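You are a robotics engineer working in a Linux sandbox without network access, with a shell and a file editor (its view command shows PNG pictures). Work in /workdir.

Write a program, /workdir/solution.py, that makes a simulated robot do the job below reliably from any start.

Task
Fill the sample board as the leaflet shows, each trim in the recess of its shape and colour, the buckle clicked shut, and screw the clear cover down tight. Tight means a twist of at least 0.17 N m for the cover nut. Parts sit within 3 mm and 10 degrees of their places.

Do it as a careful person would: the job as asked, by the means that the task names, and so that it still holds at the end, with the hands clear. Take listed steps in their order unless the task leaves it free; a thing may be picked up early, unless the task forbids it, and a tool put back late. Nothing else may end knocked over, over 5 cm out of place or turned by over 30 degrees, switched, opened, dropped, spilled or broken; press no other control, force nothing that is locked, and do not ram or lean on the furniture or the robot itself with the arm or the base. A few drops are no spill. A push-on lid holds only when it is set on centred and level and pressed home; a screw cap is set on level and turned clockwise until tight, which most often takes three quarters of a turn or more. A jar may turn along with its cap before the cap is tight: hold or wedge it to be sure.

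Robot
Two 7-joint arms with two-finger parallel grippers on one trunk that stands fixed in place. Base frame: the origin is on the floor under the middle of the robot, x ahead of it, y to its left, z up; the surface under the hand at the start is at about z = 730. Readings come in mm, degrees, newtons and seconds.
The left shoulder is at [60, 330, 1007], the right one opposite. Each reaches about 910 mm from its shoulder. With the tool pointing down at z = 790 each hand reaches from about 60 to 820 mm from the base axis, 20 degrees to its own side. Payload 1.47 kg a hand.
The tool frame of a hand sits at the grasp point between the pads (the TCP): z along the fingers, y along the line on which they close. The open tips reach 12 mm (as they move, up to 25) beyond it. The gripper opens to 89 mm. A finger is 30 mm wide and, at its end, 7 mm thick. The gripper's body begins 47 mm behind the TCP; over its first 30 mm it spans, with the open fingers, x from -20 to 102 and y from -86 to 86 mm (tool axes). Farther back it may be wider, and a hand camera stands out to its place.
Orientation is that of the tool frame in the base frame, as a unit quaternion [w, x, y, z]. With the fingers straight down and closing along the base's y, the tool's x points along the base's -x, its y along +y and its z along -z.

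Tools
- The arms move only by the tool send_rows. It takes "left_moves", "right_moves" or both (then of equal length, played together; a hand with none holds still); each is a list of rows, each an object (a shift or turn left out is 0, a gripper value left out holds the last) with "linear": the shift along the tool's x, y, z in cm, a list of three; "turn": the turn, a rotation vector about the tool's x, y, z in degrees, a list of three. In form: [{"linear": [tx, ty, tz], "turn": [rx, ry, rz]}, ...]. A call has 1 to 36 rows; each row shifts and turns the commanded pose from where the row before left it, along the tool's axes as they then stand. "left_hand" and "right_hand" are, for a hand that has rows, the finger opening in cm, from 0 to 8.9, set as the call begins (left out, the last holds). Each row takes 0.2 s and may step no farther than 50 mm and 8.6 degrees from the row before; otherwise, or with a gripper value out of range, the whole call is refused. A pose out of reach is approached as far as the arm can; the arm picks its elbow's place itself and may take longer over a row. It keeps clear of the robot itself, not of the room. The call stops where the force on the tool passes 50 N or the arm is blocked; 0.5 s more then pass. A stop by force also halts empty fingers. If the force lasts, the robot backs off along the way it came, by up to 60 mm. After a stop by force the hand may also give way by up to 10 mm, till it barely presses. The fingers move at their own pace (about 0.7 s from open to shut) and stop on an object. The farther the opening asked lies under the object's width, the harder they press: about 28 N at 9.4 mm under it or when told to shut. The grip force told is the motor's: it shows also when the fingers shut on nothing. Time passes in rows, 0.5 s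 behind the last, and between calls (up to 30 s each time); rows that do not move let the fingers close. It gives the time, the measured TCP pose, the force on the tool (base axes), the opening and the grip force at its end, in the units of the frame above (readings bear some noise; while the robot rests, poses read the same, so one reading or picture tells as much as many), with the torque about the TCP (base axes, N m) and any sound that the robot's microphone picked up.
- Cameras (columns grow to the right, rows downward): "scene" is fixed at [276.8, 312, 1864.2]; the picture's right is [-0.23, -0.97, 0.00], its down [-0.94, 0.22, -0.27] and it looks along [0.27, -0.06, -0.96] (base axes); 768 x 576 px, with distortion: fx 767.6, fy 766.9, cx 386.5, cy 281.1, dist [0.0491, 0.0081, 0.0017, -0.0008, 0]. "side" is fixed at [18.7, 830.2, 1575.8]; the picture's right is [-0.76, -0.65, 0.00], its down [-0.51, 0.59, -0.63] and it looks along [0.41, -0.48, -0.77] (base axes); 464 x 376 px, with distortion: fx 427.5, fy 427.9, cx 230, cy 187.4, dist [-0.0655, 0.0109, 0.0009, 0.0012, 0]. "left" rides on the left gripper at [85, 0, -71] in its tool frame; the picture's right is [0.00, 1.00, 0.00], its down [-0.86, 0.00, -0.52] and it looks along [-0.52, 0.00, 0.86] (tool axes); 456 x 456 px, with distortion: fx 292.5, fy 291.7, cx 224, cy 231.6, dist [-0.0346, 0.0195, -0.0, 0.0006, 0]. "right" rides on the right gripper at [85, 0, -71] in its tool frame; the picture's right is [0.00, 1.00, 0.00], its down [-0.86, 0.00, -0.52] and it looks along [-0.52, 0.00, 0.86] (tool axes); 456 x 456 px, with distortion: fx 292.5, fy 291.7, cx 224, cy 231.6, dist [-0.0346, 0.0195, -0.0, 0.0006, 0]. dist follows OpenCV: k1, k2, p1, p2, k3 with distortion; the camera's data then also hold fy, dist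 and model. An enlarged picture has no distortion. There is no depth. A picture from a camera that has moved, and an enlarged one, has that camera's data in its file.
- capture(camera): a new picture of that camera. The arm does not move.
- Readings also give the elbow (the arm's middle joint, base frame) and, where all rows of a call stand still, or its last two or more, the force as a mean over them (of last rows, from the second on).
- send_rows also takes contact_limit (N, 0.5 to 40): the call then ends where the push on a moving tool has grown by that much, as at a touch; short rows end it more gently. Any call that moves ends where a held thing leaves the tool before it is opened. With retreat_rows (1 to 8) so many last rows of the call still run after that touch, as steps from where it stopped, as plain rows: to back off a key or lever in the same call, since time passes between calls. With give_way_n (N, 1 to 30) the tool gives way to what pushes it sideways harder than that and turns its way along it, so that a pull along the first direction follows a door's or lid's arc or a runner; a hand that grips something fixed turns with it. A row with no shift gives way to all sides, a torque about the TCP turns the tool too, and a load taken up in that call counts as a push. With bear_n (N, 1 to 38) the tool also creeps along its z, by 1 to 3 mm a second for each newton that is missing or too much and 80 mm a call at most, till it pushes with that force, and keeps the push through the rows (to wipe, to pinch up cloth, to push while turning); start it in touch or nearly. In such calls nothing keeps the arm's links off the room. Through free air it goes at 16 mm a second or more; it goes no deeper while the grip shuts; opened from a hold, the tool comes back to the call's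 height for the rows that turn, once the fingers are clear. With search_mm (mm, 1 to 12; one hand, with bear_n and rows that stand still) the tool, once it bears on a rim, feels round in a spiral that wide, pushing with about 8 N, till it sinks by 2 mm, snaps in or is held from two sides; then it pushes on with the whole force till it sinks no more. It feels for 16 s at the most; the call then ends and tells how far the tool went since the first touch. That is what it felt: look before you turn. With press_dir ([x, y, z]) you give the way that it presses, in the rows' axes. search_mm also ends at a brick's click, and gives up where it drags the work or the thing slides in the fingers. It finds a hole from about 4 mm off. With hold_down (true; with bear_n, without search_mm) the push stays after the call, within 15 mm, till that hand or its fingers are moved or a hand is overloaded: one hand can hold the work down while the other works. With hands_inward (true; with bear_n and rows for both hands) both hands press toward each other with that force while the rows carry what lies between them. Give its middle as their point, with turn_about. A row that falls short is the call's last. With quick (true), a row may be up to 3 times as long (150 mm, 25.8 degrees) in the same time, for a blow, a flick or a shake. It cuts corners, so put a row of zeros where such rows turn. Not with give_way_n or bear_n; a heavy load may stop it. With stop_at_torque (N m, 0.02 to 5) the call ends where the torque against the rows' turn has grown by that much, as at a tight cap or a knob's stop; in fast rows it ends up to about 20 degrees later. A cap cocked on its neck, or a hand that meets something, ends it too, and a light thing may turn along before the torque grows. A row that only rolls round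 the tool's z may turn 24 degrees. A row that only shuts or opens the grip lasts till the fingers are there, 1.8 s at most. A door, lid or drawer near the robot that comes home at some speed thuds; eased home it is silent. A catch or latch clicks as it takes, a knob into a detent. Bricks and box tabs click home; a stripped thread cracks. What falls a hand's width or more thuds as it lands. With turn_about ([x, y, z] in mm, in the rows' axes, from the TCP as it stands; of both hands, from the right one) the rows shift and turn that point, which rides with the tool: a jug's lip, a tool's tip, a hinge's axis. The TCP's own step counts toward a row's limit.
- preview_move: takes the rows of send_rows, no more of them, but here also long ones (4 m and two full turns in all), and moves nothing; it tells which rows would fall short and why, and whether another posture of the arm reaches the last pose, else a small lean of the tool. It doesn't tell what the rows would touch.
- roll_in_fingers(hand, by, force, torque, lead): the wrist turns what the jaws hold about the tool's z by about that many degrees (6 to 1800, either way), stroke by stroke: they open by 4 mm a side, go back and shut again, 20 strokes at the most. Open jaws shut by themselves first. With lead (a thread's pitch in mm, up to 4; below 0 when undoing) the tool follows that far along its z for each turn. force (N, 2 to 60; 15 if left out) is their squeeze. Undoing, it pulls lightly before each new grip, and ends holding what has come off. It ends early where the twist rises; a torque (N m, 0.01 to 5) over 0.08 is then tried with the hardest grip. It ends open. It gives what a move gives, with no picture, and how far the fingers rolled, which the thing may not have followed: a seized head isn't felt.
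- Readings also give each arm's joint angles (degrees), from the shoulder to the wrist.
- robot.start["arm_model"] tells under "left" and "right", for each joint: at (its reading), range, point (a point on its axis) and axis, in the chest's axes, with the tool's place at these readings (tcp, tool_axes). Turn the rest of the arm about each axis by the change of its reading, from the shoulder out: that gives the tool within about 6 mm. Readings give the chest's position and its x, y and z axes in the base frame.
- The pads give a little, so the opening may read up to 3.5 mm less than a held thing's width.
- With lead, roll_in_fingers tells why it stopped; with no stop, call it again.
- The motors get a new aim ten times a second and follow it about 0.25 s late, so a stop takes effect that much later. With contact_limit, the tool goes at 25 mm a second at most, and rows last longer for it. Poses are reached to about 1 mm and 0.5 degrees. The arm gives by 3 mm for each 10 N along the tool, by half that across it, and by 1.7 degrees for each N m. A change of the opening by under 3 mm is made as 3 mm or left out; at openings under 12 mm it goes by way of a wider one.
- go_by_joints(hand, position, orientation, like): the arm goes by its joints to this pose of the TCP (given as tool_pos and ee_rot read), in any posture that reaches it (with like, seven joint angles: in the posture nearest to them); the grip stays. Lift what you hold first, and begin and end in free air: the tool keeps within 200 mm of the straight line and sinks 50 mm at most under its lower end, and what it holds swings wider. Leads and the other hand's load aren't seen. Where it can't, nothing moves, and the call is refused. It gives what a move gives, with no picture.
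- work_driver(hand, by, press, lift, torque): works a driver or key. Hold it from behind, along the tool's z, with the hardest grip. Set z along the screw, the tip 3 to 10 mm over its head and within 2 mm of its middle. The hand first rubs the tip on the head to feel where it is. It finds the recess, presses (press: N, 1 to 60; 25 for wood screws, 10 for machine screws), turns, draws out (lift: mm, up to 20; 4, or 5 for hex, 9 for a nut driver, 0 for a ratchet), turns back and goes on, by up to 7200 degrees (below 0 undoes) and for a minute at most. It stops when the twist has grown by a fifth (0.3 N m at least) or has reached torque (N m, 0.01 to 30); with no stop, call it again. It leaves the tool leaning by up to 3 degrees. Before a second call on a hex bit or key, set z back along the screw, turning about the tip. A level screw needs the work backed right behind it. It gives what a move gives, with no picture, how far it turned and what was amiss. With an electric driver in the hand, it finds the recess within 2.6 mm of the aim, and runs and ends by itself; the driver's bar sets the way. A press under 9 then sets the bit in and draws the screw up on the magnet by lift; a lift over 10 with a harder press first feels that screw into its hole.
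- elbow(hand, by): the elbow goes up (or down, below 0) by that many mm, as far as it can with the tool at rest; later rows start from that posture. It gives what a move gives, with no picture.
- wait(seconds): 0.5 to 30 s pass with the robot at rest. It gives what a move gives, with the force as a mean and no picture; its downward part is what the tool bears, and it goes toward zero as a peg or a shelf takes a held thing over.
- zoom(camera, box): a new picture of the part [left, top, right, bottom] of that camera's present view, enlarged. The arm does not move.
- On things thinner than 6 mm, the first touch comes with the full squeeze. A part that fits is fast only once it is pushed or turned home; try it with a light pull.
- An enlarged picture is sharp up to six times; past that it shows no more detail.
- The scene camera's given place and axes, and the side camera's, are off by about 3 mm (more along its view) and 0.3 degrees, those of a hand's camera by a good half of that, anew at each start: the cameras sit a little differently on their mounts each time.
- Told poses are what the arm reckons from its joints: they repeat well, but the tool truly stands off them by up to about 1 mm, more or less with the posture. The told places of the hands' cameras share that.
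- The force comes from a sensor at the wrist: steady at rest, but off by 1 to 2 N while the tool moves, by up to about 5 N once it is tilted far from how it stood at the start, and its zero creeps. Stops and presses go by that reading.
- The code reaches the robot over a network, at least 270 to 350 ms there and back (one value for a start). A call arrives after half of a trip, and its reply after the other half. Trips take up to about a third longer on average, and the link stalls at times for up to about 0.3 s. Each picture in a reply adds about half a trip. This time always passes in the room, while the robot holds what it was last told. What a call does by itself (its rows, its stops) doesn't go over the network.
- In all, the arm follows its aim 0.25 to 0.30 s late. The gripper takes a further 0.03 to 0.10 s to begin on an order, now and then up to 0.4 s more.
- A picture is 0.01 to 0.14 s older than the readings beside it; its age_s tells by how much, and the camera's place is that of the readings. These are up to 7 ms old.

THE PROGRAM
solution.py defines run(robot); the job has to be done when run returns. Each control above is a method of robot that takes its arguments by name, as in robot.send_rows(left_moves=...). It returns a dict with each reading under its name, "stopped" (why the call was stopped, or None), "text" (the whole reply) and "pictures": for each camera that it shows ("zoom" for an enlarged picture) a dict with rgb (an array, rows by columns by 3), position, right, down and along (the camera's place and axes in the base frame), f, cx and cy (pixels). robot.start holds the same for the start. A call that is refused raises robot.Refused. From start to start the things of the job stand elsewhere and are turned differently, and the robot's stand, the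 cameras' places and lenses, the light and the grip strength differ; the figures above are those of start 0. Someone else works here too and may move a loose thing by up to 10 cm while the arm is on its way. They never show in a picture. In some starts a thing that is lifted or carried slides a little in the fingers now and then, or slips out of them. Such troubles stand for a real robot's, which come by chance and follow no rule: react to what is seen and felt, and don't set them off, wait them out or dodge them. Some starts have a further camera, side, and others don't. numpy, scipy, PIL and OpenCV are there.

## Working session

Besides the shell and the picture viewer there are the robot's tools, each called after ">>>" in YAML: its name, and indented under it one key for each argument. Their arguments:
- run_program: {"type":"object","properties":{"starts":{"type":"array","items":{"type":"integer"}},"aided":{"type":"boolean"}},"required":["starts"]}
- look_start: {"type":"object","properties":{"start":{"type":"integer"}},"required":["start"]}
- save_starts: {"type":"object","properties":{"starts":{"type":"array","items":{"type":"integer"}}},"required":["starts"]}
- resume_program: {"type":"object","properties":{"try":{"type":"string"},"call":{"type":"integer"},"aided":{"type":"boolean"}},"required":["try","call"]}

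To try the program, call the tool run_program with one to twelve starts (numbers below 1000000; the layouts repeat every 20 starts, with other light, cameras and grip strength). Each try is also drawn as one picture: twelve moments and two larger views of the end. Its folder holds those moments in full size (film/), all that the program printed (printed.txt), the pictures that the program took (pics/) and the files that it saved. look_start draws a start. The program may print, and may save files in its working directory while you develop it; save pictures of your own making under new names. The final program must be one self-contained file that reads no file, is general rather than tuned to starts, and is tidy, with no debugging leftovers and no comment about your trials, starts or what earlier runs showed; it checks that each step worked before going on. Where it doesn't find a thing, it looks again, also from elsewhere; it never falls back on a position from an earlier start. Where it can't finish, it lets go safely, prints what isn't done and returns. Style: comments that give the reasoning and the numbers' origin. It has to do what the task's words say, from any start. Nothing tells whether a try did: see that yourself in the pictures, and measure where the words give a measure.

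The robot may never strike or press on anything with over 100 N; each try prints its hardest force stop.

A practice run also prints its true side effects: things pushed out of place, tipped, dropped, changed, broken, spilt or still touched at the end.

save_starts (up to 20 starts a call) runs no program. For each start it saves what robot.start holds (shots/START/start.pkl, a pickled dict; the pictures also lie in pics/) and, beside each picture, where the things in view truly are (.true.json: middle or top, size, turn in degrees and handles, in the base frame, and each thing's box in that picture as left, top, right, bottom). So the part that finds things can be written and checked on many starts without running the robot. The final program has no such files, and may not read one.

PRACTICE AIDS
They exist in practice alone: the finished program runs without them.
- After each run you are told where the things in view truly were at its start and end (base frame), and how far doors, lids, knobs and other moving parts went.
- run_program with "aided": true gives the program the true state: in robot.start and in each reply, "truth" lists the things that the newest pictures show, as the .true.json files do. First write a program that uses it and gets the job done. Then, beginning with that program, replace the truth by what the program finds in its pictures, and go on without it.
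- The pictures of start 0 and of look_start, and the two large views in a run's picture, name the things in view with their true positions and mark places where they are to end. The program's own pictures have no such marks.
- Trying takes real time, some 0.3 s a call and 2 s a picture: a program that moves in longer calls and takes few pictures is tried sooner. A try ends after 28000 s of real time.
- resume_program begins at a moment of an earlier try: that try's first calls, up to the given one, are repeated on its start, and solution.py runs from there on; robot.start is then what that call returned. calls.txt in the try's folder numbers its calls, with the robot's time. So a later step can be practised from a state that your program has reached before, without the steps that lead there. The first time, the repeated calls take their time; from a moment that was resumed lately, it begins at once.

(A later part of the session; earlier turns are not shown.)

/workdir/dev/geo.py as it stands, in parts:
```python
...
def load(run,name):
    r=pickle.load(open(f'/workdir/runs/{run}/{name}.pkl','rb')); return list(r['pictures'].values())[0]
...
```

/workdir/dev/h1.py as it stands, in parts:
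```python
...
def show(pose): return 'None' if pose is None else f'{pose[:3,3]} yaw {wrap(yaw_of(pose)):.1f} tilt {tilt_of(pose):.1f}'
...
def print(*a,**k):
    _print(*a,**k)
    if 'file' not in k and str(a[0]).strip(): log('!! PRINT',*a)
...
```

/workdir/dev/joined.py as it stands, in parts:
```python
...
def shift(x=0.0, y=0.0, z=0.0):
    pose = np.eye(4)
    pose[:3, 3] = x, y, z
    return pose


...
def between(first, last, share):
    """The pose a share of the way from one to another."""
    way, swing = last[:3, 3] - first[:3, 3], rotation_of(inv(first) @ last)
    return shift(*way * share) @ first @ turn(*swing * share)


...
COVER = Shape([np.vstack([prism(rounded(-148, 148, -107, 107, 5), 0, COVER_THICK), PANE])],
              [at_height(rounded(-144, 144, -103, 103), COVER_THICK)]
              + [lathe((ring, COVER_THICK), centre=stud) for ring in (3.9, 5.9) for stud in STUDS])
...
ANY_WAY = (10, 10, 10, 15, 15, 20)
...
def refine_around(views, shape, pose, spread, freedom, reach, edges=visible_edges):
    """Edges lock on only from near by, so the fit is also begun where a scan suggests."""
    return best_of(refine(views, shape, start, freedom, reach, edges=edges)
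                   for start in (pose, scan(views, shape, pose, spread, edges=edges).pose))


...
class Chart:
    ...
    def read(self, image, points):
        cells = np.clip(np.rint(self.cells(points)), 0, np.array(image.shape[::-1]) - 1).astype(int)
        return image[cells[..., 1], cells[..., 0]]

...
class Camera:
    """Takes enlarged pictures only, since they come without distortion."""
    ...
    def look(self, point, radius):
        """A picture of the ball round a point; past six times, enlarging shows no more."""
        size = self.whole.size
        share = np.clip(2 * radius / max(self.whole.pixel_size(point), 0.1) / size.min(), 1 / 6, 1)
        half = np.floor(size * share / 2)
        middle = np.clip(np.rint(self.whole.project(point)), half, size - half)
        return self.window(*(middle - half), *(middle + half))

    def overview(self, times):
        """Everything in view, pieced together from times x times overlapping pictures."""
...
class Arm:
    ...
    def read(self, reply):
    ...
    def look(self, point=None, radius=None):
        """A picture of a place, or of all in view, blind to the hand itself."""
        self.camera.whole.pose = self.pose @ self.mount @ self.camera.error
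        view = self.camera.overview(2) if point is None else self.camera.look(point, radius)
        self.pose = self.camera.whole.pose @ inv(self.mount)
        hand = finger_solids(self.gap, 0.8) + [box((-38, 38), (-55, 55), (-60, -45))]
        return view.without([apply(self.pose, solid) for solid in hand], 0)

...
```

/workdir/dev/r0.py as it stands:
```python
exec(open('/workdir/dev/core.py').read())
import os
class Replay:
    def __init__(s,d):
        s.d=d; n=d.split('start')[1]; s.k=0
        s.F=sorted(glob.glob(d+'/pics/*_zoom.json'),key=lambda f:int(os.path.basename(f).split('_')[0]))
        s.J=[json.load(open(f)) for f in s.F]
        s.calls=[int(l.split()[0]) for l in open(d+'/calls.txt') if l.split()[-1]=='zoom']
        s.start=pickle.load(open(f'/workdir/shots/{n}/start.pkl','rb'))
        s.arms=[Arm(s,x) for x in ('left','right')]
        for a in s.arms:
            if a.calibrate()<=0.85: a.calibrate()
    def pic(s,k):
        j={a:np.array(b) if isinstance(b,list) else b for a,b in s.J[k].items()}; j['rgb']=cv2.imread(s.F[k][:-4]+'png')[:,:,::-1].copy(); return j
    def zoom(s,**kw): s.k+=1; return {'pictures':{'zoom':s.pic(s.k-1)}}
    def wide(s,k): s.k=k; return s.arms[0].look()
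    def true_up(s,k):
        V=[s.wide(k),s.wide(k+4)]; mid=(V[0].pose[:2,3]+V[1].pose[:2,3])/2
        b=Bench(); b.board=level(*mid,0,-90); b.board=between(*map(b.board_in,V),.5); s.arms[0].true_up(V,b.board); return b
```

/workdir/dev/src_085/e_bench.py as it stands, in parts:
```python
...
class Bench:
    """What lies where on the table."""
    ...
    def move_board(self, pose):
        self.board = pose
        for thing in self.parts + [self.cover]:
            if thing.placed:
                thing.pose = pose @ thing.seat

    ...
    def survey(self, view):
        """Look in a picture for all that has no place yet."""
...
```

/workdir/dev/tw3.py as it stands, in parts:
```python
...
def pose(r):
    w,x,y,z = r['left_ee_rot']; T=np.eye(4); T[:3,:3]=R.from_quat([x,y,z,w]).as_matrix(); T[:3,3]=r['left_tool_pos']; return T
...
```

```bash
cd /workdir && cat src/f_handler.py; ls runs/085_start171; cat runs/085_start171/printed.txt; head -20 runs/085_start171/calls.txt
```

```text
# ---------------------------------------------------------------- handling

class Handler:
    """Looks for things, takes them up and puts them down.

    A moving wrist's force reads up to 2 N off, so a touch is taken for one from 3 N on.
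    """

    def __init__(self, robot):
        self.arms = [Arm(robot, side) for side in ("left", "right")]
        self.cameras = [Camera(robot, name) for name in ("scene", "side")
                        if name in robot.start["pictures"]]
        self.bench = Bench()
        self.ready = self.gap_widened = False

    @property
    def fitter(self):
        """The arm nearer to the board."""
        return self.arms[0]

    # ---- moving about

    def stand_back(self, but=None):
        for arm in self.arms:
            if arm is not but and apart(arm.aim, arm.rest) > 10:
                try:
                    self.pass_over(arm, arm.rest)
                finally:
                    if arm.pose[2, 3] > 200:    # going by joints needs free air
                        arm.unfold(arm.rest)

    def travel(self, arm, goal, gap=None):
        """Go to a pose while the other arm rests.  A wound-up arm goes by way of its own rest."""
        unwind = arm.wound_up() and not arm.hold and apart(arm.aim, goal) > 150
        self.stand_back(but=None if unwind else arm)
        if apart(arm.aim, arm.rest) < 10:
            with suppress(arm.robot.Refused):
                arm.set_out(goal)
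        self.pass_over(arm, goal, gap, low=bool(arm.hold) and arm.hold.thing in self.bench.parts)
        arm.raise_elbow()

    def pass_over(self, arm, goal, gap=None, low=False):
        """Go to a pose over all that is in the way."""
        passage = Passage(self.bench, arm, gap or arm.gap)
        route = passage.low_route(goal) if low else passage.high_route(goal)
        if gap is not None and route[0][2, 3] > arm.aim[2, 3] + 8:
            arm.move(route.pop(0))      # the fingers must not move while they are down among things
        # What slips at speed is flung, and a round thing then rolls far.
        pace = 40 if arm.hold is None else 12 if arm.hold.thing.shape.round else 23
        if not arm.move(*route, goal, pace=pace, gap=gap) or norm((goal - arm.pose)[:3, 3]) > 6:
            arm.feel_hold()
            raise Setback(f"the {arm.side} hand did not get where it should")

    def hover(self, arm, tool):
        """A pose 45 mm back along the fingers, or higher where things stand in the way."""
        pose, heights = tool @ shift(z=-45), widen(self.bench.heights(), 10)
        room = self.bench.headroom(heights, apply(pose, hand_points(round(arm.gap))))
        return shift(z=max(8 - room, 0)) @ pose

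    def squarely(self, pose, yaws):
        """The hand straight down at a pose, at the one of two yaws that is easiest on the wrist."""
        return min((pose @ turn(z=yaw) @ DOWN for yaw in yaws),
                   key=lambda tool: abs(self.fitter.linkage.polar(tool)[3] - 180))

    # ---- looking

    def get_ready(self):
        """Find how the cameras sit on their mounts, and which arm has the board at hand."""
        bench, scene = self.bench, self.cameras[0]
        for arm in self.arms:
            plain = arm.calibrate() > 0.85
            arm.unfold(arm.folded)
            if not plain:
                arm.calibrate()     # now against another background
        self.survey()
        self.arms.sort(key=lambda arm: norm(bench.board[:2, 3] - arm.linkage.shoulder))
        # The board, measured by the hand, shows how far the scene camera's told pose is off.
        view = scene.look(bench.board[:3, 3], 200)
        guesses = (shift(*aside) @ bench.board for aside in box((0, -6, 6), (0, -6, 6), (0,)))
        as_told = best_of(refine([view], BOARD, pose, (9, 9, 4, 0, 0, 3), 4.0) for pose in guesses)
        self.fitter.true_up(self.measure_board(), bench.board)
        if as_told.support > 0.5:
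            scene.error = scene.error @ inv(view.pose) @ bench.board @ inv(as_told.pose) @ view.pose
        for thing in bench.known():
            thing.forget()
        self.ready = True

    def overviews(self):
        """Pictures of the table: from the fixed cameras, then from each hand as it sweeps round."""
        for camera in self.cameras:
            yield camera.overview(3)
        for arm in self.arms:
            inward = -np.sign(arm.linkage.shoulder[1])
            for heading, distance in ((-20, 400), (15, 330), (50, 400), (35, 580), (5, 560)):
                station = arm.linkage.from_polar(inward * heading, distance, 230, 180)
                self.travel(arm, station, WIDE_OPEN)
                yield arm.look()

    def survey(self, wanted=None):
        """See what has moved, and go on looking until the board and a wanted thing are found.

        After two vain looks for it, and after every three more, it may be hidden from the fixed
        cameras: all pictures are then taken before any guess is followed.
        """
        bench, guess = self.bench, None
        thorough = wanted and len(wanted.not_at) % 3 == 2
        self.stand_back()
        for count, view in enumerate(self.overviews()):
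            if count == 0:
                bench.recheck(view)
            bench.survey(view)
            if not bench.is_laid_out():
                continue
            found = wanted is None or wanted.pose is not None
            if not found and guess is None and wanted is not bench.cover:
                guess = bench.guess_place(view, wanted)
            if not thorough and (found or guess is not None):
                break
        if not bench.is_laid_out():
            raise Setback("the board or the rack is nowhere to be seen")
        if not found:
            wanted.pose = guess
            if guess is None:
                wanted.not_at.clear()
                raise Setback(f"the {wanted.name} is nowhere to be seen")

    def two_views(self, arm, tool, point, radius, gap=None, leaving=False):
        """Pictures of a place from two rolls of the wrist, 70 degrees apart, which give depth."""
        aside = tool @ turn(z=70 if arm.linkage.polar(tool)[3] > 180 else -70)
        views = []
        for pose in (tool, aside) if leaving else (aside, tool):
            self.travel(arm, self.hover(arm, pose), gap)
            views.append(arm.look(point, radius))
        return views

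    def wide_views(self, pose, height):
        """Pictures of a large thing from two opposite sides, in which the camera's tilt cancels."""
        arm = self.fitter
        for roll in (270, 90) if arm.wrist > 180 else (90, 270):
            self.travel(arm, arm.over(pose, height, roll), WIDE_OPEN)
            yield arm.look()

    def measure_board(self):
        """Measure the whole board with the fitter's camera; gives the pictures."""
        views = list(self.wide_views(self.bench.board, 190))
        self.bench.move_board(between(*map(self.bench.board_in, views), 0.5))
        return views

    def locate(self, arm, thing, views):
        """Find a thing's exact pose near where it should lie; in doubt, look from behind too."""
        def search(views):
            views = [view.without(others) for view in views]
            for view in views:
                view.slabs = [(hull(solid), solid[:, 2].max()) for solid in bench.slabs()]
            return find_nearby(views, shape, thing.colour, thing.pose)

        bench, shape = self.bench, thing.shape
        others = [solid for other in bench.known(thing) for solid in other.solids
                  if other.top > thing.middle[2] and other in bench.parts]
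        fit = search(views)
        behind = arm.over(thing.pose, 30, np.clip((arm.wrist + 180) % 360, 20, 340))
        if fit.support < 0.62 and arm.reaches(behind):
            views = views + self.two_views(arm, behind, thing.middle, shape.radius + 35, 70)
            fit = best_of([fit, search(views)])
        # The picture on a recess's floor may pass for a thing, but only for one sunk in the board.
        lowest = BOARD_TOP - RECESS_DEPTH if bench.over_board(fit.pose[:3, 3], shape.radius) else 0
        if fit.support < 0.52 or apply(fit.pose, shape.points)[:, 2].min() < lowest - 3:
            thing.lose()
        thing.pose = fit.pose
        bench.guess_clutter([thing.points])
        if shape is TOGGLE and not overturned(thing):
            thing.pose = cross_hole(views, thing.pose)

    # ---- taking and putting down

    def seize(self, arm, thing, grasp):
        """Come down round a thing, see that it is still there, and shut the jaws."""
        shape = KNOB if thing.shape is COVER else thing.shape
        height = np.ptp(apply(thing.pose, shape.points)[:, 2])
        self.travel(arm, shift(z=height + 8) @ grasp.tool, grasp.gap)
        arm.move(grasp.tool, pace=4, contact_limit=4)
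        if arm.pose[2, 3] > grasp.tool[2, 3] + 2.5:
            raise Setback(f"the fingers met something beside the {thing.name}")
        view = arm.look(apply(thing.pose, shape.middle), shape.radius + 6)
        freedom = (3, 3, 0.2, 0, 0, 0 if shape.round else 3)
        fit = refine_around([view], shape, thing.pose, 2, freedom, 1.0)
        if fit.support < 0.35:      # between the fingers it lies in deep shade
            thing.lose()
        arm.grip(0)
        arm.hold = Hold(thing, squared(shape, inv(arm.pose) @ fit.pose), grasp.width)

    def take(self, arm, thing, grasp):
        self.seize(arm, thing, grasp)
        thing.placed = thing.done = False
        thing.not_at.clear()
        arm.rise(15, pace=5)
        arm.feel_hold()

    def put_aside(self, arm, goal):
        thing = arm.hold.thing
        self.travel(arm, shift(z=15) @ arm.bringing(goal))
        arm.lower(goal)
        arm.release()
        arm.rise(30)
        # It settles into its nearest rest; it is measured again before it is taken.
        rest = 90 * round(tilt_of(goal) / 90) if thing.shape.round else 0
        yaw = bearing(goal[:3, 2]) if rest else yaw_of(goal)
        thing.pose = thing.shape.resting(*thing.middle[:2], 0, yaw, rest)

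    def fetch(self, thing, seat):
        """Get a thing into the fitter's hand, held so that it can go to a place on the board.

        Gives that place, turned half round if this suits the wrist better and looks the same.
        """
        bench, planner = self.bench, Planner(self.bench, *self.arms)
        measured, seen_closely = None, False
        for _ in range(20):
            arm, part, grasp, goal = planner.next_carry(thing, bench.board @ seat, seen_closely)
            part.failed.append(grasp.tool)      # stays on the list if a setback comes between
            if measured != (arm, part):         # a hand grasps only what its own camera measured
                radius = part.shape.radius + 20
                views = self.two_views(arm, grasp.tool, part.middle, radius, grasp.gap)
                self.locate(arm, part, views)
                part.failed.pop()
                measured, seen_closely = (arm, part), seen_closely or part is thing
                continue
            if goal is None:
                part.failed.clear()
                part.lose("is where no hand can get at it")
            self.take(arm, part, grasp)
            part.failed.clear()
            if bench.over_board(goal[:3, 3]):
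                return inv(bench.board) @ goal
            self.put_aside(arm, goal)
            measured = None
        raise Setback(f"the {thing.name} could not be got ready")

    def empty_hands(self):
        """Put down what a hand holds: the cover where it came from, a part on the bare table."""
        for arm in self.arms:
            if arm.hold is None:
                continue
            thing = arm.hold.thing
            if arm.gap > 1.5:       # otherwise the jaws have shut on nothing
                pose, spots = thing.pose, list(filter(arm.has_handy, self.bench.free_spots(thing)))
                if spots and thing.shape is not COVER:
                    pose = shift(*spots[0] - thing.middle[:2], -thing.floor) @ pose
                with suppress(Setback):
                    self.pass_over(arm, shift(z=20) @ arm.bringing(pose))
                    arm.rise(-25, pace=2, contact_limit=3)
                arm.grip(arm.gap + RELEASE)
            thing.pose, arm.hold = arm.carried(), None
            thing.forget()

    def widen_gap(self, thing):
        """Push the board 25 mm from the rack, with shut fingers beside a thing between the two."""
        arm, board = self.fitter, self.bench.board
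        y = apply(inv(board), thing.middle)[1]
        y = -np.sign(y) * max(thing.shape.radius + 25 - abs(y), 0)
        # A cover on the studs keeps the fingers off the board, so they push on its edge instead.
        z = POST_TOP - 4 if self.bench.cover.placed else BOARD_TOP - 5
        tool = self.squarely(board @ shift(BOARD_HALF[0] + 10, y, z + tip_reach(0)), (90, -90))
        self.travel(arm, self.hover(arm, tool), 0)
        self.gap_widened = True     # once only: the board has to stay within 50 mm of its place
        if arm.move(tool, pace=3, contact_limit=3):
            arm.move(shift(*-27 * board[:3, 0]) @ tool, pace=3, contact_limit=12)
            arm.move(shift(*3 * board[:3, 0]) @ arm.aim)
calls.txt
film
film.png
pics
printed.txt
solution.py
Setback with the 25 mm strap ring: the 25 mm strap ring has slipped.
The board is filled and its cover is tight.
1 0.3 s zoom
2 0.9 s zoom
3 5.8 s go_by_joints
4 6.2 s zoom
5 6.8 s zoom
6 11.8 s go_by_joints
7 12.1 s zoom
8 12.7 s zoom
9 13.3 s zoom
10 13.9 s zoom
11 14.4 s zoom
12 15.0 s zoom
13 15.6 s zoom
14 16.2 s zoom
15 16.7 s zoom
16 32.2 s zoom
17 35.7 s go_by_joints
18 37.9 s go_by_joints
19 42.9 s send_rows
20 43.3 s zoom
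```

```bash
cd /workdir && cat src/d_arm.py
```

```text
# ---------------------------------------------------------------- the arms

TABLE_Z = 730.0         # from the task's text
DOWN = turn(y=180)      # the tool with its fingers straight down
FINGER_HALF = 15.5      # half a finger's width
WIDE_OPEN = 88.7        # what the open jaws read
SQUEEZE = 12.0          # the full grip comes at 9.4 mm under a thing's width, or when told to shut
RELEASE = 7.0           # the jaws let go by opening twice as much as their pads give


def tip_reach(gap):
    """How far the finger tips stand beyond the TCP; they swing on an arc."""
    return np.interp(gap, (0, 15, 25, 35, 45, 55, 70, WIDE_OPEN),
                     (23.9, 25.0, 24.8, 24.3, 23.1, 21.6, 18.4, 12.2))


def finger_solids(gap, margin=0.0):
    """Plate, rib and links of both fingers in the tool's frame."""
    tip, inner, outer = tip_reach(gap) + margin, gap / 2 - margin, gap / 2 + margin
    half = FINGER_HALF + margin
    plate = box((-half, half), (inner, outer + 7.6), (tip - 42, tip))
    rib = box((-8 - margin, 8 + margin), (inner, outer + 13), (tip - 42, tip - 8))
    links = np.vstack([box((-15, 15), (inner - 2, outer + 22), (tip - 40,)),
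                       box((-15, 15), (max(inner - 25, 0), max(outer + 25, 62)), (-47,))])
    return [solid * (1, side, 1) for solid in (plate, rib, links) for side in (1, -1)]


@cache
def hand_points(gap):
    """Points spread through the hand and wrist, in the tool's frame."""
    tip, pad, half = tip_reach(gap), gap / 2, FINGER_HALF
    # For each block, the points' spacing and its spans in x, y and z.
    blocks = [(3, (-half, half), (pad, pad + 7.6), (tip - 9, tip)),             # finger tip
              (6, (-half, half), (pad, pad + 13), (tip - 40, tip - 9)),         # finger
              (10, (-15, 15), (pad, max(pad + 25, 62)), (-47, tip - 40)),       # links
              (15, (-28, 28), (0, 55), (-82, -47)),                             # body
              (15, (70, 112), (0, 17), (-105, -62)),                            # camera
              (30, (-56, 70), (0, 55), (-330, -82))]                            # wrist
    points = np.vstack([box(*(np.linspace(*span, int(np.ptp(span) / step) + 2) for span in spans))
                        for step, *spans in blocks])
    return np.vstack([points, points * (1, -1, 1)])


def open_finger_tips():
    """The rubber pads and the plates behind them when the hand is wide open."""
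    solids = []
    for half, end, faces in ((15.0, 10.8, (44.8, 47.3)), (15.55, 12.2, (47.0, 52.2))):
        solid = prism(rounded(-half, half, -25, end, 3.6), *faces)[:, [0, 2, 1]]
        solids += [solid, solid * (1, -1, 1)]
    return Shape(solids)


def tip_edges(view, shape, pose):
    points, normals = visible_edges(view, shape, pose, spacing=0.7)
    near_the_end = points[:, 2] > -3    # farther up, the rib and the links break the outline
    return points[near_the_end], normals[near_the_end]


def told_pose(picture):
    pose = shift(*(picture["position"] - np.array([0, 0, TABLE_Z])))
    axes = np.column_stack([picture["right"], picture["down"], picture["along"]])
    pose[:3, :3] = Rotation.from_matrix(axes).as_matrix()
    return pose


class Camera:
    """Takes enlarged pictures only, since they come without distortion."""

    def __init__(self, robot, name):
        picture = robot.start["pictures"][name]
        self.robot, self.name = robot, name
        self.whole = View(picture["rgb"], told_pose(picture), picture["f"],
                          (picture["cx"], picture["cy"]))
        self.error = np.eye(4)      # its true pose in the frame of the told one

    def window(self, left, top, right, bottom):
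        bounds = [int(left), int(top), int(right), int(bottom)]
        picture = self.robot.zoom(camera=self.name, box=bounds)["pictures"]["zoom"]
        self.whole.pose = told_pose(picture)
        return View(picture["rgb"], self.whole.pose @ self.error, picture["f"],
                    (picture["cx"], picture["cy"]), self.whole.table)

    def look(self, point, radius):
        """A picture of the ball round a point; past six times, enlarging shows no more."""
        size = self.whole.size
        share = np.clip(2 * radius / max(self.whole.pixel_size(point), 0.1) / size.min(), 1 / 6, 1)
        half = np.floor(size * share / 2)
        middle = np.clip(np.rint(self.whole.project(point)), half, size - half)
        return self.window(*(middle - half), *(middle + half))

    def overview(self, times):
        """Everything in view, pieced together from times x times overlapping pictures."""
        size, focal, centre = self.whole.size, self.whole.focal * times, self.whole.centre * times
        rgb = np.zeros((*size[::-1] * times, 3), np.uint8)
        for place in np.array(list(np.ndindex(times, times))):
            tile = self.window(*np.maximum(place * size / times - 2, 0),
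                               *np.minimum((place + 1) * size / times + 2, size))
            scale = focal / tile.focal
            cv2.warpAffine(tile.rgb, np.c_[scale * np.eye(2), centre - scale * tile.centre],
                           rgb.shape[1::-1], rgb, borderMode=cv2.BORDER_TRANSPARENT)
        view = View(rgb, tile.pose, focal, centre, self.whole.table)
        view.blind = ~rgb.any(2)
        return view


class Linkage:
    """An arm's joints, from the model that the robot gives."""

    def __init__(self, start, side):
        model = start["arm_model"][side]
        chest = np.subtract(start["chest position"], (0, 0, TABLE_Z))
        self.readings, self.range = np.array(model["at"]), np.array(model["range"])
        self.points = model["point"] + chest
        self.axes = model["axis"] / norm(model["axis"], axis=1, keepdims=True)
        self.tool = shift(*(model["tcp"] + chest))
        self.tool[:3, :3] = np.transpose(model["tool_axes"])
        self.shoulder = self.points[0, :2]

    def forward(self, joints):
        """The tool's pose, and a point on each joint's axis with that axis."""
        moved, points, axes = np.eye(4), [], []
        for point, axis, angle in zip(self.points, self.axes, joints - self.readings):
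            points.append(apply(moved, point))
            axes.append(moved[:3, :3] @ axis)
            moved = moved @ shift(*point) @ turn(*axis * angle) @ shift(*-point)
        return moved @ self.tool, np.array(points), np.array(axes)

    def polar(self, tool):
        """Bearing and distance from the shoulder, height, the wrist's roll and two leans."""
        away = tool[:2, 3] - self.shoulder
        local = turn(z=-bearing(away)) @ tool @ DOWN
        axis = np.cross((0, 0, 1), local[:3, 2])
        lean = axis / (norm(axis) + 1e-9) * tilt_of(local)
        roll = yaw_of(turn(*-lean) @ local) % 360
        return np.array([bearing(away), norm(away), tool[2, 3], roll, *lean[:2]])

    def from_polar(self, heading, distance, z, roll, lean_x=0.0, lean_y=0.0):
        return (level(*self.shoulder, z, heading) @ shift(distance) @ turn(lean_x, lean_y)
                @ turn(z=roll) @ DOWN)

    def posture(self, tool, spare=6.0):
        """Joint angles for a pose with the elbow up and no joint at its stop, or None."""
        heading, _, _, roll = self.polar(tool)[:4]
        sign = np.sign(self.axes[0, 2])
        low, high = self.range[:, 0] + spare, self.range[:, 1] - spare
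        low[3], low[5] = 24, 8      # keep off the stretched elbow and the straight wrist
        joints = np.clip([sign * heading, 30, 0, 100, 0, 70, sign * (180 - roll)], low, high)
        for _ in range(15):
            reached, points, axes = self.forward(joints)
            # A radian of error weighs as much as 300 mm.
            swing = np.radians(rotation_of(tool @ inv(reached)))
            miss = np.r_[tool[:3, 3] - reached[:3, 3], 300 * swing]
            if norm(miss) < 0.5:
                return joints
            rates = np.c_[np.cross(axes, reached[:3, 3] - points), 300 * axes].T
            rates[:, 2] = 0         # the upper arm does not roll, which keeps the elbow up
            step = np.degrees(rates.T @ np.linalg.solve(rates @ rates.T + 100 * np.eye(6), miss))
            joints = np.clip(joints + step * min(1, 30 / abs(step).max()), low, high)
        return None

    def hides(self, tool, camera):
        """The share of the table in reach that the links, 90 mm in radius, hide from a camera."""
        chain = np.vstack([self.forward(self.posture(tool))[1], tool[:3, 3]])
        links = np.linspace(chain[:-1], chain[1:], 8).reshape(-1, 3) - camera[:3, 3]
        rays = box(range(200, 801, 20), range(-600, 601, 20), (0,)) - camera[:3, 3]
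        rays /= norm(rays, axis=1, keepdims=True)
        return (norm(np.cross(rays[:, None], links), axis=2).min(1) < 90).mean()


# What a hand holds, its pose in the tool's frame, and its width between the jaws.
Hold = namedtuple("Hold", "thing pose width")


class Arm:
    """One arm with its hand and camera."""

    def __init__(self, robot, side):
        self.robot, self.side = robot, side
        self.linkage, self.camera = Linkage(robot.start, side), Camera(robot, side)
        self.sounds = ""
        self.read(robot.start)
        self.aim = self.pose        # the commanded pose, on which rows build
        self.mount = inv(self.pose) @ self.camera.whole.pose
        self.hold = None
        # It rests folded beside the trunk, out of the other's way; or else stretched out along
        # the aisle, if the scene camera then sees a tenth more of the table.
        outward, scene = 1 if side == "left" else -1, told_pose(robot.start["pictures"]["scene"])
        self.folded = self.linkage.from_polar(70 * outward, 330, 320, 180)
        stretched = self.linkage.from_polar(90 * outward, 620, 320, 180)
        gain = self.linkage.hides(self.folded, scene) - self.linkage.hides(stretched, scene)
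        self.rest = stretched if gain > 0.1 else self.folded

    def read(self, reply):
        w, x, y, z = reply[self.side + "_ee_rot"]
        self.pose = shift(*np.subtract(reply[self.side + "_tool_pos"], (0, 0, TABLE_Z)))
        self.pose[:3, :3] = Rotation.from_quat([x, y, z, w]).as_matrix()
        self.gap = reply[self.side + "_finger_gap"]
        self.force = np.array(reply[self.side + "_wrist_force"])
        self.moment = np.array(reply[self.side + "_moment"])
        self.joints = np.array(reply[self.side + "_joint angles"])
        self.stopped = reply.get("stopped")
        lines = reply["text"].splitlines()
        self.sounds += "".join(line for line in lines if line.startswith("heard"))
        return reply

    @property
    def wrist(self):
        """The wrist's roll as commanded; 180 is the middle of its range."""
        return self.linkage.polar(self.aim)[3]

    # ---- its camera

    def look(self, point=None, radius=None):
        """A picture of a place, or of all in view, blind to the hand itself."""
        self.camera.whole.pose = self.pose @ self.mount @ self.camera.error
        view = self.camera.overview(2) if point is None else self.camera.look(point, radius)
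        self.pose = self.camera.whole.pose @ inv(self.mount)
        hand = finger_solids(self.gap, 0.8) + [box((-38, 38), (-55, 55), (-60, -45))]
        return view.without([apply(self.pose, solid) for solid in hand], 0)

    def calibrate(self):
        """Find how the camera sits on its mount from how it sees the open fingers."""
        self.camera.error = np.eye(4)
        views = [self.look(apply(self.pose, (0, y, 3)), 27) for y in (45, -45)]
        for view in views:
            view.pose, view.blind = self.mount, np.zeros_like(view.blind)
        tips, axes = open_finger_tips(), self.mount[:3, :3]
        # The told place is off by up to 4 mm across the view and twice that along it.
        guesses = box((-2.5, 0, 2.5), (-2.5, 0, 2.5), (-4, 0, 4)) @ axes.T
        fit = best_of(refine(views, tips, shift(*guess), (5, 5, 5, 0, 0, 0), 1.5, axes, tip_edges)
                      for guess in guesses)
        fit = refine(views, tips, fit.pose, (5, 5, 5, 0, 0, 0.3), 0.5, axes, tip_edges)
        self.camera.error = inv(fit.pose @ self.mount) @ self.mount
        return fit.support

    def true_up(self, views, board):
        """Find the camera's tilt, since the fingers fix its lines of sight only at their tips.

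        Two opposite views, the second from where the hand stands, have to agree on the board.
        """
        for _ in range(3):
            first, second = (refine([view], BOARD, board, (9, 9, 1, 0, 0, 3)) for view in views)
            off = (first.pose - second.pose)[:3, 3] @ self.pose[:3, :3] / 2
            x, y, _ = np.degrees(off / views[1].pose[2, 3])
            from_tips = shift(z=-8) @ self.mount @ self.camera.error
            change = inv(from_tips) @ turn(-y, x) @ from_tips
            self.camera.error = self.camera.error @ change
            for view in views:
                view.pose = view.pose @ change

    # ---- moves

    def reaches(self, tool):
        """Whether the hand gets to a pose and 50 mm over it, off its stop and both shoulders."""
        x, y, _ = apply(tool, hand_points(50)).T
        return (15 < self.linkage.polar(tool)[3] < 345
                and norm(np.c_[x, abs(y)] - abs(self.linkage.shoulder), axis=1).min() > 135
                and all(self.linkage.posture(shift(z=z) @ tool) is not None for z in (50, 0)))

    def over(self, pose, height, roll=180):
        """The tool straight down, so high over a pose."""
        heading, distance, z = self.linkage.polar(shift(*pose[:3, 3]) @ DOWN)[:3]
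        return self.linkage.from_polar(heading, distance, z + height, roll)

    def has_handy(self, spot):
        """Whether a spot is in easy reach, with room between the shoulders to turn the hand."""
        own, other = norm(spot - self.linkage.shoulder * [(1, 1), (1, -1)], axis=1)
        return 280 < own < 660 and other > 280

    def send(self, poses, gap=None, **options):
        """One call of rows through these poses.  True unless it was stopped."""
        steps = [inv(last) @ pose for last, pose in zip([self.aim] + poses, poses)]
        options[self.side + "_moves"] = [{"linear": (step[:3, 3] / 10).tolist(),
                                          "turn": rotation_of(step).tolist()} for step in steps]
        if gap is not None:
            options[self.side + "_hand"] = float(np.clip(gap / 10, 0, 8.9))
        stopped = self.read(self.robot.send_rows(**options))["stopped"]
        if stopped or norm((self.pose - poses[-1])[:3, 3]) > 5:
            self.aim = self.pose
        else:
            # Reckoning drifts over long ways while the arm dithers by 0.3 mm round its
            # aim, so the reading is trusted the more, the farther the hand has gone.
            trust = min(0.2 + norm(poses[-1][:3, 3] - self.aim[:3, 3]) / 300, 0.7)
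            self.aim = between(poses[-1], self.pose, trust)
        return not stopped

    def move(self, *goals, pace=40.0, **options):
        """Straight through some poses, by pace mm and 8 degrees a row (50 and 8.6 are allowed)."""
        poses, last = [], self.aim
        for goal in goals:
            change = inv(last) @ goal
            count = int(max(norm(change[:3, 3]) / pace, norm(rotation_of(change)) / 8)) + 1
            poses += [between(last, goal, k / count) for k in range(1, count + 1)]
            last = goal
        return all(self.send(poses[k:k + 36], **options) for k in range(0, len(poses), 36))

    def rise(self, height, **options):
        return self.move(shift(z=height) @ self.aim, **options)

    def roll(self, angle, pace=20.0, **options):
        """Turn about the fingers' axis, clockwise as seen from above."""
        count = int(abs(angle) / pace - 0.01) + 1
        poses = [self.aim @ turn(z=angle * k / count) for k in range(1, count + 1)]
        return self.send(poses, **options)

    def grip(self, gap):
        self.send([self.aim], gap)

    def weigh(self):
        """The force (N) that it takes to lift what the jaws grip by 3 mm; it is set down again."""
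        unloaded = self.force[2]
        self.rise(3, pace=1)
        load = unloaded - self.force[2]
        self.rise(-3, pace=1)
        return load

    def raise_elbow(self):
        """Left to itself the elbow sags sideways over many moves."""
        if abs(np.prod(np.sin(np.radians(self.joints[1:3])))) > 0.4:
            self.read(self.robot.elbow(hand=self.side, by=300))

    def wound_up(self):
        """Whether the elbow has gone the wrong way round the shoulder's upright axis."""
        return abs(self.joints[0]) > 150

    def unfold(self, goal):
        """Go by joints, into the posture that all plans reckon with."""
        x, y, z, w = Rotation.from_matrix(goal[:3, :3]).as_quat().tolist()
        self.read(self.robot.go_by_joints(
            hand=self.side, position=(goal[:3, 3] + (0, 0, TABLE_Z)).tolist(),
            orientation=[w, x, y, z], like=self.linkage.posture(goal).tolist()))
        self.aim = goal

    def set_out(self, goal):
        """Swing from the rest toward a goal by joints: rows would wind the shoulder to its stop.

        At this height the hand would meet the other arm at a bearing of more than 55 degrees.
        """
        first, last = self.linkage.polar(self.rest), self.linkage.polar(goal)
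        last = np.r_[np.clip(last[:2], (-55, 380), (55, 540)), first[2:]]
        for place in np.linspace(first, last, int(abs(last[0] - first[0]) / 70) + 2)[1:]:
            self.unfold(self.linkage.from_polar(*place))

    def route(self, goal, step, aside=0.0):
        """Poses on or beside an arc round the shoulder, on which the wrist keeps off its stop."""
        first, last = self.linkage.polar(self.aim), self.linkage.polar(goal)
        in_mm = np.array([np.radians(first[1] + last[1]) / 2, 1])   # for bearing and distance
        way = (last - first)[:2] * in_mm
        count = int(max(norm(way) / step, *abs(last - first) / (6, 70, 70, 14, 14, 14))) + 2
        places = np.linspace(first, last, count)
        places[:, :2] += aside * turn(z=bearing(way))[:2, 1] / in_mm
        return [self.linkage.from_polar(*place) for place in places]

    # ---- with a thing in the hand

    def bringing(self, pose):
        """The tool's pose that brings the held thing to a pose."""
        return pose @ inv(self.hold.pose)

    def carried(self):
        """The held thing's pose."""
        return self.pose @ self.hold.pose

    def feel_hold(self):
        """Check that the jaws span what they should; pads that give read up to 3.5 mm short."""
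        if self.hold and abs(self.gap - self.hold.width) >= 4:
            raise Setback(f"the {self.hold.thing.name} has slipped")

    def see_hold(self):
        """Measure how the held thing sits; gives the picture."""
        shape = self.hold.thing.shape
        if shape is COVER:
            view = self.look()
            fit = fit_held_cover(view, self.pose, self.carried())
        else:
            view = self.look(apply(self.carried(), shape.middle), shape.radius + 8)
            view.blind[:] = False
            fit = fit_held_part(view, self.pose, self.carried(), shape, self.gap)
        self.feel_hold()
        if fit.support < 0.4:
            raise Setback(f"the {self.hold.thing.name} has slid in the fingers")
        self.hold = self.hold._replace(pose=inv(self.pose) @ fit.pose)
        return view

    def lower(self, pose, above=6.0, push=3.0):
        """Bring the held thing down to a pose, the last few mm slowly; tell how high it stops."""
        if self.aim[2, 3] < self.bringing(pose)[2, 3] + above - 1:
            self.rise(2.5)      # it may be bearing on something, and must not be dragged over it
        self.move(shift(z=above) @ self.bringing(pose), pace=5, contact_limit=6)
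        self.feel_hold()
        self.move(shift(z=-2.5) @ self.bringing(pose), pace=1, contact_limit=push)
        self.feel_hold()
        return self.carried()[2, 3] - pose[2, 3]

    def ease_in(self, pose, step, slack, **how):
        """Lower the held thing into its place, and a step aside if it lands on the rim.

        The jaws centre it, so it is likeliest off along the pads.
        """
        nudges = ((0, 0), (-1, 0), (1, 0), (0, 1), (0, -1), (-2, 0), (2, 0), (0, 0))
        return any(self.lower(shift(*self.aim[:2, :2] @ nudge * step) @ pose, **how) < slack
                   for nudge in nudges)

    def release(self):
        """Let go and stop pressing, since tips that open while they bear on the board shake it."""
        self.hold.thing.pose, width, self.hold = self.carried(), self.hold.width, None
        self.rise(max(self.pose[2, 3] - self.aim[2, 3], 0), gap=width + RELEASE)
```

```bash
cd /workdir && cat > dev/r5.py <<'EOF'
exec(open('/workdir/dev/r0.py').read())
import time
r=Replay('/workdir/runs/085_start174'); k0=r.k
scene=Camera(r,'scene'); bench=Bench(); v=scene.overview(3); bench.survey(v)
view=scene.look(bench.board[:3,3],200)
V=[r.wide(r.k),r.wide(r.k)]; bench.move_board(between(*map(bench.board_in,V),.5)); r.arms[0].true_up(V,bench.board)
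W=[r.wide(-8),r.wide(-4)]
c=pickle.load(open('/tmp/c.pkl','rb')); print(show(c))
for z in range(-6,22,1):
    t=time.time()
    out=[]
    for f in ((9,9,9,0,0,5),ANY_WAY):
        f=refine_around(W,COVER,shift(z=z)@c,10,f,3.0); out.append((round(f.pose[2,3],1),round(f.support,2)))
    print(round(c[2,3]+z,1),out,round(time.time()-t,2))
EOF
python3 dev/r5.py; cat src/e_bench.py | sed -n 1,260p
```

```text
[458.71 459.63  -5.02] yaw 165.7 tilt 0.5
-11.0 [(np.float64(-4.8), np.float64(0.36)), (np.float64(-5.5), np.float64(0.42))] 0.22
-10.0 [(np.float64(-4.7), np.float64(0.36)), (np.float64(-5.5), np.float64(0.43))] 0.22
-9.0 [(np.float64(-4.9), np.float64(0.38)), (np.float64(-5.6), np.float64(0.41))] 0.22
-8.0 [(np.float64(-4.9), np.float64(0.38)), (np.float64(-5.0), np.float64(0.37))] 0.23
-7.0 [(np.float64(-2.5), np.float64(0.4)), (np.float64(-3.2), np.float64(0.37))] 0.22
-6.0 [(np.float64(-2.4), np.float64(0.4)), (np.float64(-2.6), np.float64(0.4))] 0.23
-5.0 [(np.float64(-2.4), np.float64(0.4)), (np.float64(-2.2), np.float64(0.44))] 0.22
-4.0 [(np.float64(0.8), np.float64(0.62)), (np.float64(-0.6), np.float64(0.51))] 0.22
-3.0 [(np.float64(0.9), np.float64(0.62)), (np.float64(1.1), np.float64(0.8))] 0.2
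-2.0 [(np.float64(0.9), np.float64(0.62)), (np.float64(1.1), np.float64(0.8))] 0.2
-1.0 [(np.float64(0.9), np.float64(0.62)), (np.float64(1.1), np.float64(0.8))] 0.2
-0.0 [(np.float64(0.9), np.float64(0.62)), (np.float64(1.1), np.float64(0.8))] 0.22
1.0 [(np.float64(0.9), np.float64(0.62)), (np.float64(1.1), np.float64(0.8))] 0.22
2.0 [(np.float64(0.9), np.float64(0.62)), (np.float64(1.1), np.float64(0.8))] 0.23
3.0 [(np.float64(0.9), np.float64(0.62)), (np.float64(1.1), np.float64(0.8))] 0.22
4.0 [(np.float64(0.9), np.float64(0.62)), (np.float64(1.1), np.float64(0.8))] 0.22
5.0 [(np.float64(0.9), np.float64(0.62)), (np.float64(1.1), np.float64(0.8))] 0.23
6.0 [(np.float64(0.9), np.float64(0.62)), (np.float64(1.1), np.float64(0.8))] 0.24
7.0 [(np.float64(0.9), np.float64(0.62)), (np.float64(2.1), np.float64(0.48))] 0.22
8.0 [(np.float64(0.9), np.float64(0.62)), (np.float64(3.1), np.float64(0.42))] 0.23
9.0 [(np.float64(1.7), np.float64(0.44)), (np.float64(4.4), np.float64(0.36))] 0.21
10.0 [(np.float64(4.4), np.float64(0.35)), (np.float64(3.9), np.float64(0.36))] 0.21
11.0 [(np.float64(4.7), np.float64(0.35)), (np.float64(5.2), np.float64(0.41))] 0.24
12.0 [(np.float64(3.4), np.float64(0.37)), (np.float64(3.1), np.float64(0.43))] 0.24
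13.0 [(np.float64(6.4), np.float64(0.31)), (np.float64(6.3), np.float64(0.33))] 0.22
14.0 [(np.float64(9.0), np.float64(0.34)), (np.float64(9.1), np.float64(0.38))] 0.22
15.0 [(np.float64(6.2), np.float64(0.31)), (np.float64(8.9), np.float64(0.33))] 0.23
16.0 [(np.float64(8.4), np.float64(0.31)), (np.float64(8.0), np.float64(0.33))] 0.23


# ---------------------------------------------------------------- the bench

class Thing:
    """A loose thing: what it looks like, where it lies and where on the board it belongs."""

    def __init__(self, name, shape, colour, seat):
        self.name, self.shape, self.colour, self.seat = name, shape, colour, seat
        self.pose = self.last_seen = None
        self.placed = False     # it is on its seat and goes along with the board
        self.done = False       # and is clicked shut or screwed tight, if it has to be
        self.not_at = []        # where a close look did not find it
        self.failed = []        # the tool's poses in grasps that came to nothing
        self.setbacks = 0

    def lose(self, why="is not where it was"):
        """Give up the place where it was thought to be."""
        self.not_at.append(self.middle)
        self.forget()
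        raise Setback(f"the {self.name} {why}")

    def forget(self):
        self.last_seen, self.pose, self.placed, self.done = self.pose, None, False, False

    @property
    def middle(self):
        return apply(self.pose, self.shape.middle)

    @property
    def solids(self):
        return self.shape.at(self.pose)

    @property
    def points(self):
        return apply(self.pose, self.shape.points)

    @property
    def floor(self):
        return self.points[:, 2].min()

    @property
    def top(self):
        return self.points[:, 2].max()

    def has_failed(self, tool):
        """Whether a grasp much like this one has come to nothing."""
        return any(apart(tool, other) < 15 and norm(rotation_of(inv(tool) @ other)) < 20
                   for other in self.failed)

    def overlaps(self, other):
        return depth_inside(hull(other.points), self.points).max() > 0


class Bench:
    """What lies where on the table."""

    def __init__(self):
        self.chart = Chart(np.array([550, 100]), (430, 830))    # all that the arms can reach
        self.trims = [Thing(*trim) for trim in trims()]
        self.socket = next(trim for trim in self.trims if trim.shape is SOCKET)
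        self.plug = Thing("buckle plug", PLUG, "black", self.socket.seat @ PLUG_HOME)
        self.cover = Thing("cover", COVER, "black", shift(z=POST_TOP))
        self.nuts = [Thing(name, NUT, "yellow", shift(*stud, POST_TOP + COVER_THICK))
                     for name, stud in zip(("far cover nut", "near cover nut"), STUDS)]
        self.parts = self.trims + [self.plug] + self.nuts
        self.board = self.rack = self.cover_came_from = None
        self.bare = self.chart.blank() > 0      # cells that show the table or a known thing
        self.floors = self.chart.blank()        # how high a part would rest on each cell
        self.clutter = self.chart.blank()       # how high unknown things may stand there

    def recheck(self, view):
        """Forget all that a picture does not show in its old place."""
        def stays(shape, pose):
            return refine([view], shape, pose, (0.3, 0.3, 0, 0, 0, 0.3), 1.0).support > 0.6

        self.bare[:] = False
        if self.board is not None and not stays(BOARD, self.board):
            self.board = None
        for thing in self.known():
            if not thing.placed and not stays(thing.shape, thing.pose):
                thing.forget()

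    def is_laid_out(self):
        return self.board is not None and self.rack is not None

    def known(self, without=None):
        return [thing for thing in self.parts + [self.cover]
                if thing.pose is not None and thing is not without]

    def move_board(self, pose):
        self.board = pose
        for thing in self.parts + [self.cover]:
            if thing.placed:
                thing.pose = pose @ thing.seat

    def board_in(self, view):
        """The board's pose as one picture of all of it shows it."""
        on_table = shift(z=-self.board[2, 3]) @ self.board
        fit = refine_around([view], BOARD, on_table, 12, (9, 9, 1, 0, 0, 3), 3.0)
        if fit.support < 0.55:
            raise Setback("the board is not where it was")
        return fit.pose

    def board_edges(self, view, shape, pose):
        """The edges of the board and of the trims that it holds."""
        found = [visible_edges(view, shape, pose)]
        for trim, rim in zip(self.trims, RIMS):
            if trim.placed:
                points, normals = proud_edges(view, trim.shape, pose @ trim.seat)
                found.append((apply(trim.seat, points[::3]), normals[::3]))
            else:
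                found.append(recess_edges(view, shape, pose, [rim]))
        return joined(found)

    def track_board(self, views, carried=()):
        """The board lies loose, so it is measured anew next to each piece of work.

        The trims in it have play, so its recesses have the last word.
        """
        views = [view.without(carried, 0.3) for view in views]
        freedom = (3, 3, 0.3, 0, 0, 1)
        fit = refine_around(views, BOARD, self.board, 6, freedom, 2.0, self.board_edges)
        if fit.support < 0.4:
            raise Setback("the board is not where it was")
        self.move_board(fit.pose)
        solids = [solid for part in self.known(self.cover) for solid in part.solids]
        views = [view.without(solids, 0.3) for view in views]
        fit = refine(views, BOARD, fit.pose, (0.7, 0.7, 0.3, 0, 0, 0.3), 1.0, edges=recess_edges)
        self.move_board(fit.pose)

    def over_board(self, point, inset=0):
        return (abs(apply(inv(self.board), point)[:2]) < BOARD_HALF - inset).all()

    def slabs(self):
        """The board's and the rack's slab, and the rack's rails."""
        return BOARD.at(self.board)[:1] + RACK.at(self.rack)

    def in_gap(self, thing):
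        """Whether a thing lies between the board and the rack, where the fingers have no room."""
        distances = [-depth_inside(hull(slab), thing.middle) for slab in self.slabs()[:2]]
        return min(distances) > -3 and sum(distances) < 40

    def covered(self):
        """Whether any of the cover lies over the board."""
        cover = self.cover.pose
        return cover is not None and any(map(self.over_board, apply(cover, PANE)))

    def floor_under(self, middle, radius):
        """The height on which a patch of that size would rest."""
        return np.percentile(self.chart.read(self.floors, arc(0.7 * radius, centre=middle)), 85)

    def survey(self, view):
        """Look in a picture for all that has no place yet."""
        chart = self.chart
        paints, _ = chart.paints(view, CHART_HEIGHT)
        if not self.bare.any():
            if (board := find_board(view, chart, paints)) is not None:
                self.move_board(board)
            if (rack := find_rack(view, chart, paints)) is not None:
                self.rack = rack
        if not self.is_laid_out():
            return
        if self.cover.pose is None:
            self.cover.pose = find_cover(view, chart, paints, self.over_board)
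        flats = self.slabs() + ([] if self.cover.pose is None else self.cover.solids)
        self.floors = chart.relief(flats)
        table = cv2.drawContours(chart.blank(), large_areas(paints["table"]), -1, 1, cv2.FILLED)
        self.bare |= table * paints["table"] + widen(chart.draw(flats), 12) > 0
        self.find_parts(view, paints)
        self.guess_clutter(view.on_plane(view.project(part.points), CHART_HEIGHT)
                           for part in self.known(self.cover))

    def on_table(self):
        """The bare table with its holes of up to 60 mm, which leaves out the leaflet's pictures."""
        return distance_to(distance_to(self.bare) > 30) > 30

    def explained(self, colours):
        """All that is known to show some colours: the parts and the pictures in their recesses."""
        rims = [rim for rim, trim in zip(RIMS, self.trims) if trim.colour in colours]
        parts = [part for part in self.known(self.cover) if part.colour in colours]
        return [apply(self.board, rim) for rim in rims] + [part.points for part in parts]

    def recognise(self, view, part, mask):
        """A part's pose among the patches of its colour, or None.  A toggle may stand on it."""
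        taken, likely, half_width = self.explained([part.colour]), [], part.shape.width / 2
        toggles = [other.points for other in self.known() if other.shape is TOGGLE]
        view = view.without(taken + toggles)
        taken += [arc(7, centre=place[:2]) for place in part.not_at]
        for middle, radius in patches(self.chart, mask):
            if radius > 0.6 * half_width:
                play, floor = abs(radius - half_width) + 6, self.floor_under(middle, radius)
                likely += match_outline(view, part.shape, part.colour, middle, play, floor, taken)
        fit = best_of(confirm([view], part.shape, rough, (5, 5, 0, 0, 0, 10))
                      for rough in likeliest(likely))
        # Weak likenesses count only until two of them have proved false.
        return fit.pose if fit.support > (0.45 if len(part.not_at) < 2 else 0.6) else None

    def find_parts(self, view, paints):
        """Toggles first, which may stand on the others, then from large to small."""
        missing, on_table = [part for part in self.parts if part.pose is None], self.on_table()
        missing.sort(key=lambda part: (part.shape is not TOGGLE, -part.shape.radius))
        for part in missing:
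            part.pose = self.recognise(view, part, paints[part.colour] & on_table)
        for part, under in itertools.product(missing, self.known(self.cover)):
            if (part.shape is TOGGLE and part.pose is not None and under.shape is not TOGGLE
                    and part.overlaps(under)):
                part.pose = along_sight(view, part.pose, part.middle, under.top - part.floor)

    def guess_place(self, view, part):
        """Where a part that was not recognised is worth a close look, or None.

        It may stand on edge; and in its own recess it looks much like the picture printed there.
        """
        knob = [] if self.cover.pose is None else KNOB.at(self.cover.pose)
        paints, _ = self.chart.paints(view.without(self.explained(PAINTS) + knob, 3), CHART_HEIGHT)
        poses = [part.shape.resting(*middle, self.floor_under(middle, radius), 0)
                 for middle, radius in patches(self.chart, paints[part.colour] & self.on_table())
                 if radius > 0.4 * part.shape.radius]
        if part in self.trims:
            poses.append(self.board @ part.seat)
        poses = [pose for pose in poses
                 if all(apart(pose, shift(*place)) > 5 for place in part.not_at)]
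        nearest_to = self.rack if part.last_seen is None else part.last_seen
        return min(poses, key=lambda pose: apart(pose, nearest_to), default=None)

    def guess_clutter(self, known_outlines):
        """Take whatever else hides the table for a thing that is the taller the wider it is.

        The leaflet rises by less than 2.5 mm for each mm behind its foot, to under 290 mm.
        """
        self.bare |= widen(self.chart.draw(known_outlines), 5) > 0
        behind_the_edge = np.cumsum(widen(self.bare, -10), axis=1) > 0
        other = widen(widen(~self.bare & behind_the_edge, -4), 4)
        self.clutter = other * np.minimum(30 + 2.5 * distance_to(other == 0), 290)

    def heights(self, without=None):
        """How high things stand over each cell of the chart."""
        solids = [solid for thing in self.known(without) for solid in thing.solids]
        if self.cover in self.known(without):
            solids += KNOB.at(self.cover.pose)
        for shape, pose in ((BOARD, self.board), (RACK, self.rack)):
            solids += [] if pose is None else shape.at(pose)
        return np.maximum(self.chart.relief(solids), self.clutter)

    def headroom(self, heights, points):
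        """How far some points stay above the heights; negative where they would touch."""
        return (points[:, 2] - self.chart.read(heights, points)).min()

    def free_spots(self, thing):
        """Other places on the bare table with room for the fingers, near and roomy ones first."""
        taken = ~self.bare | (self.heights(thing) > 0)
        if self.cover_came_from is not None:    # the cover may have to go back there
            taken |= self.chart.draw(COVER.at(self.cover_came_from)) > 0
        room = distance_to(taken)[::25, ::25].ravel()
        spots = self.chart.places[::25, ::25].reshape(-1, 2)
        ways = norm(spots - thing.middle[:2], axis=1)
        order = np.argsort(ways - 10 * np.minimum(room, 60))
        return [spots[k] for k in order if room[k] > 35 and ways[k] > 30]
```

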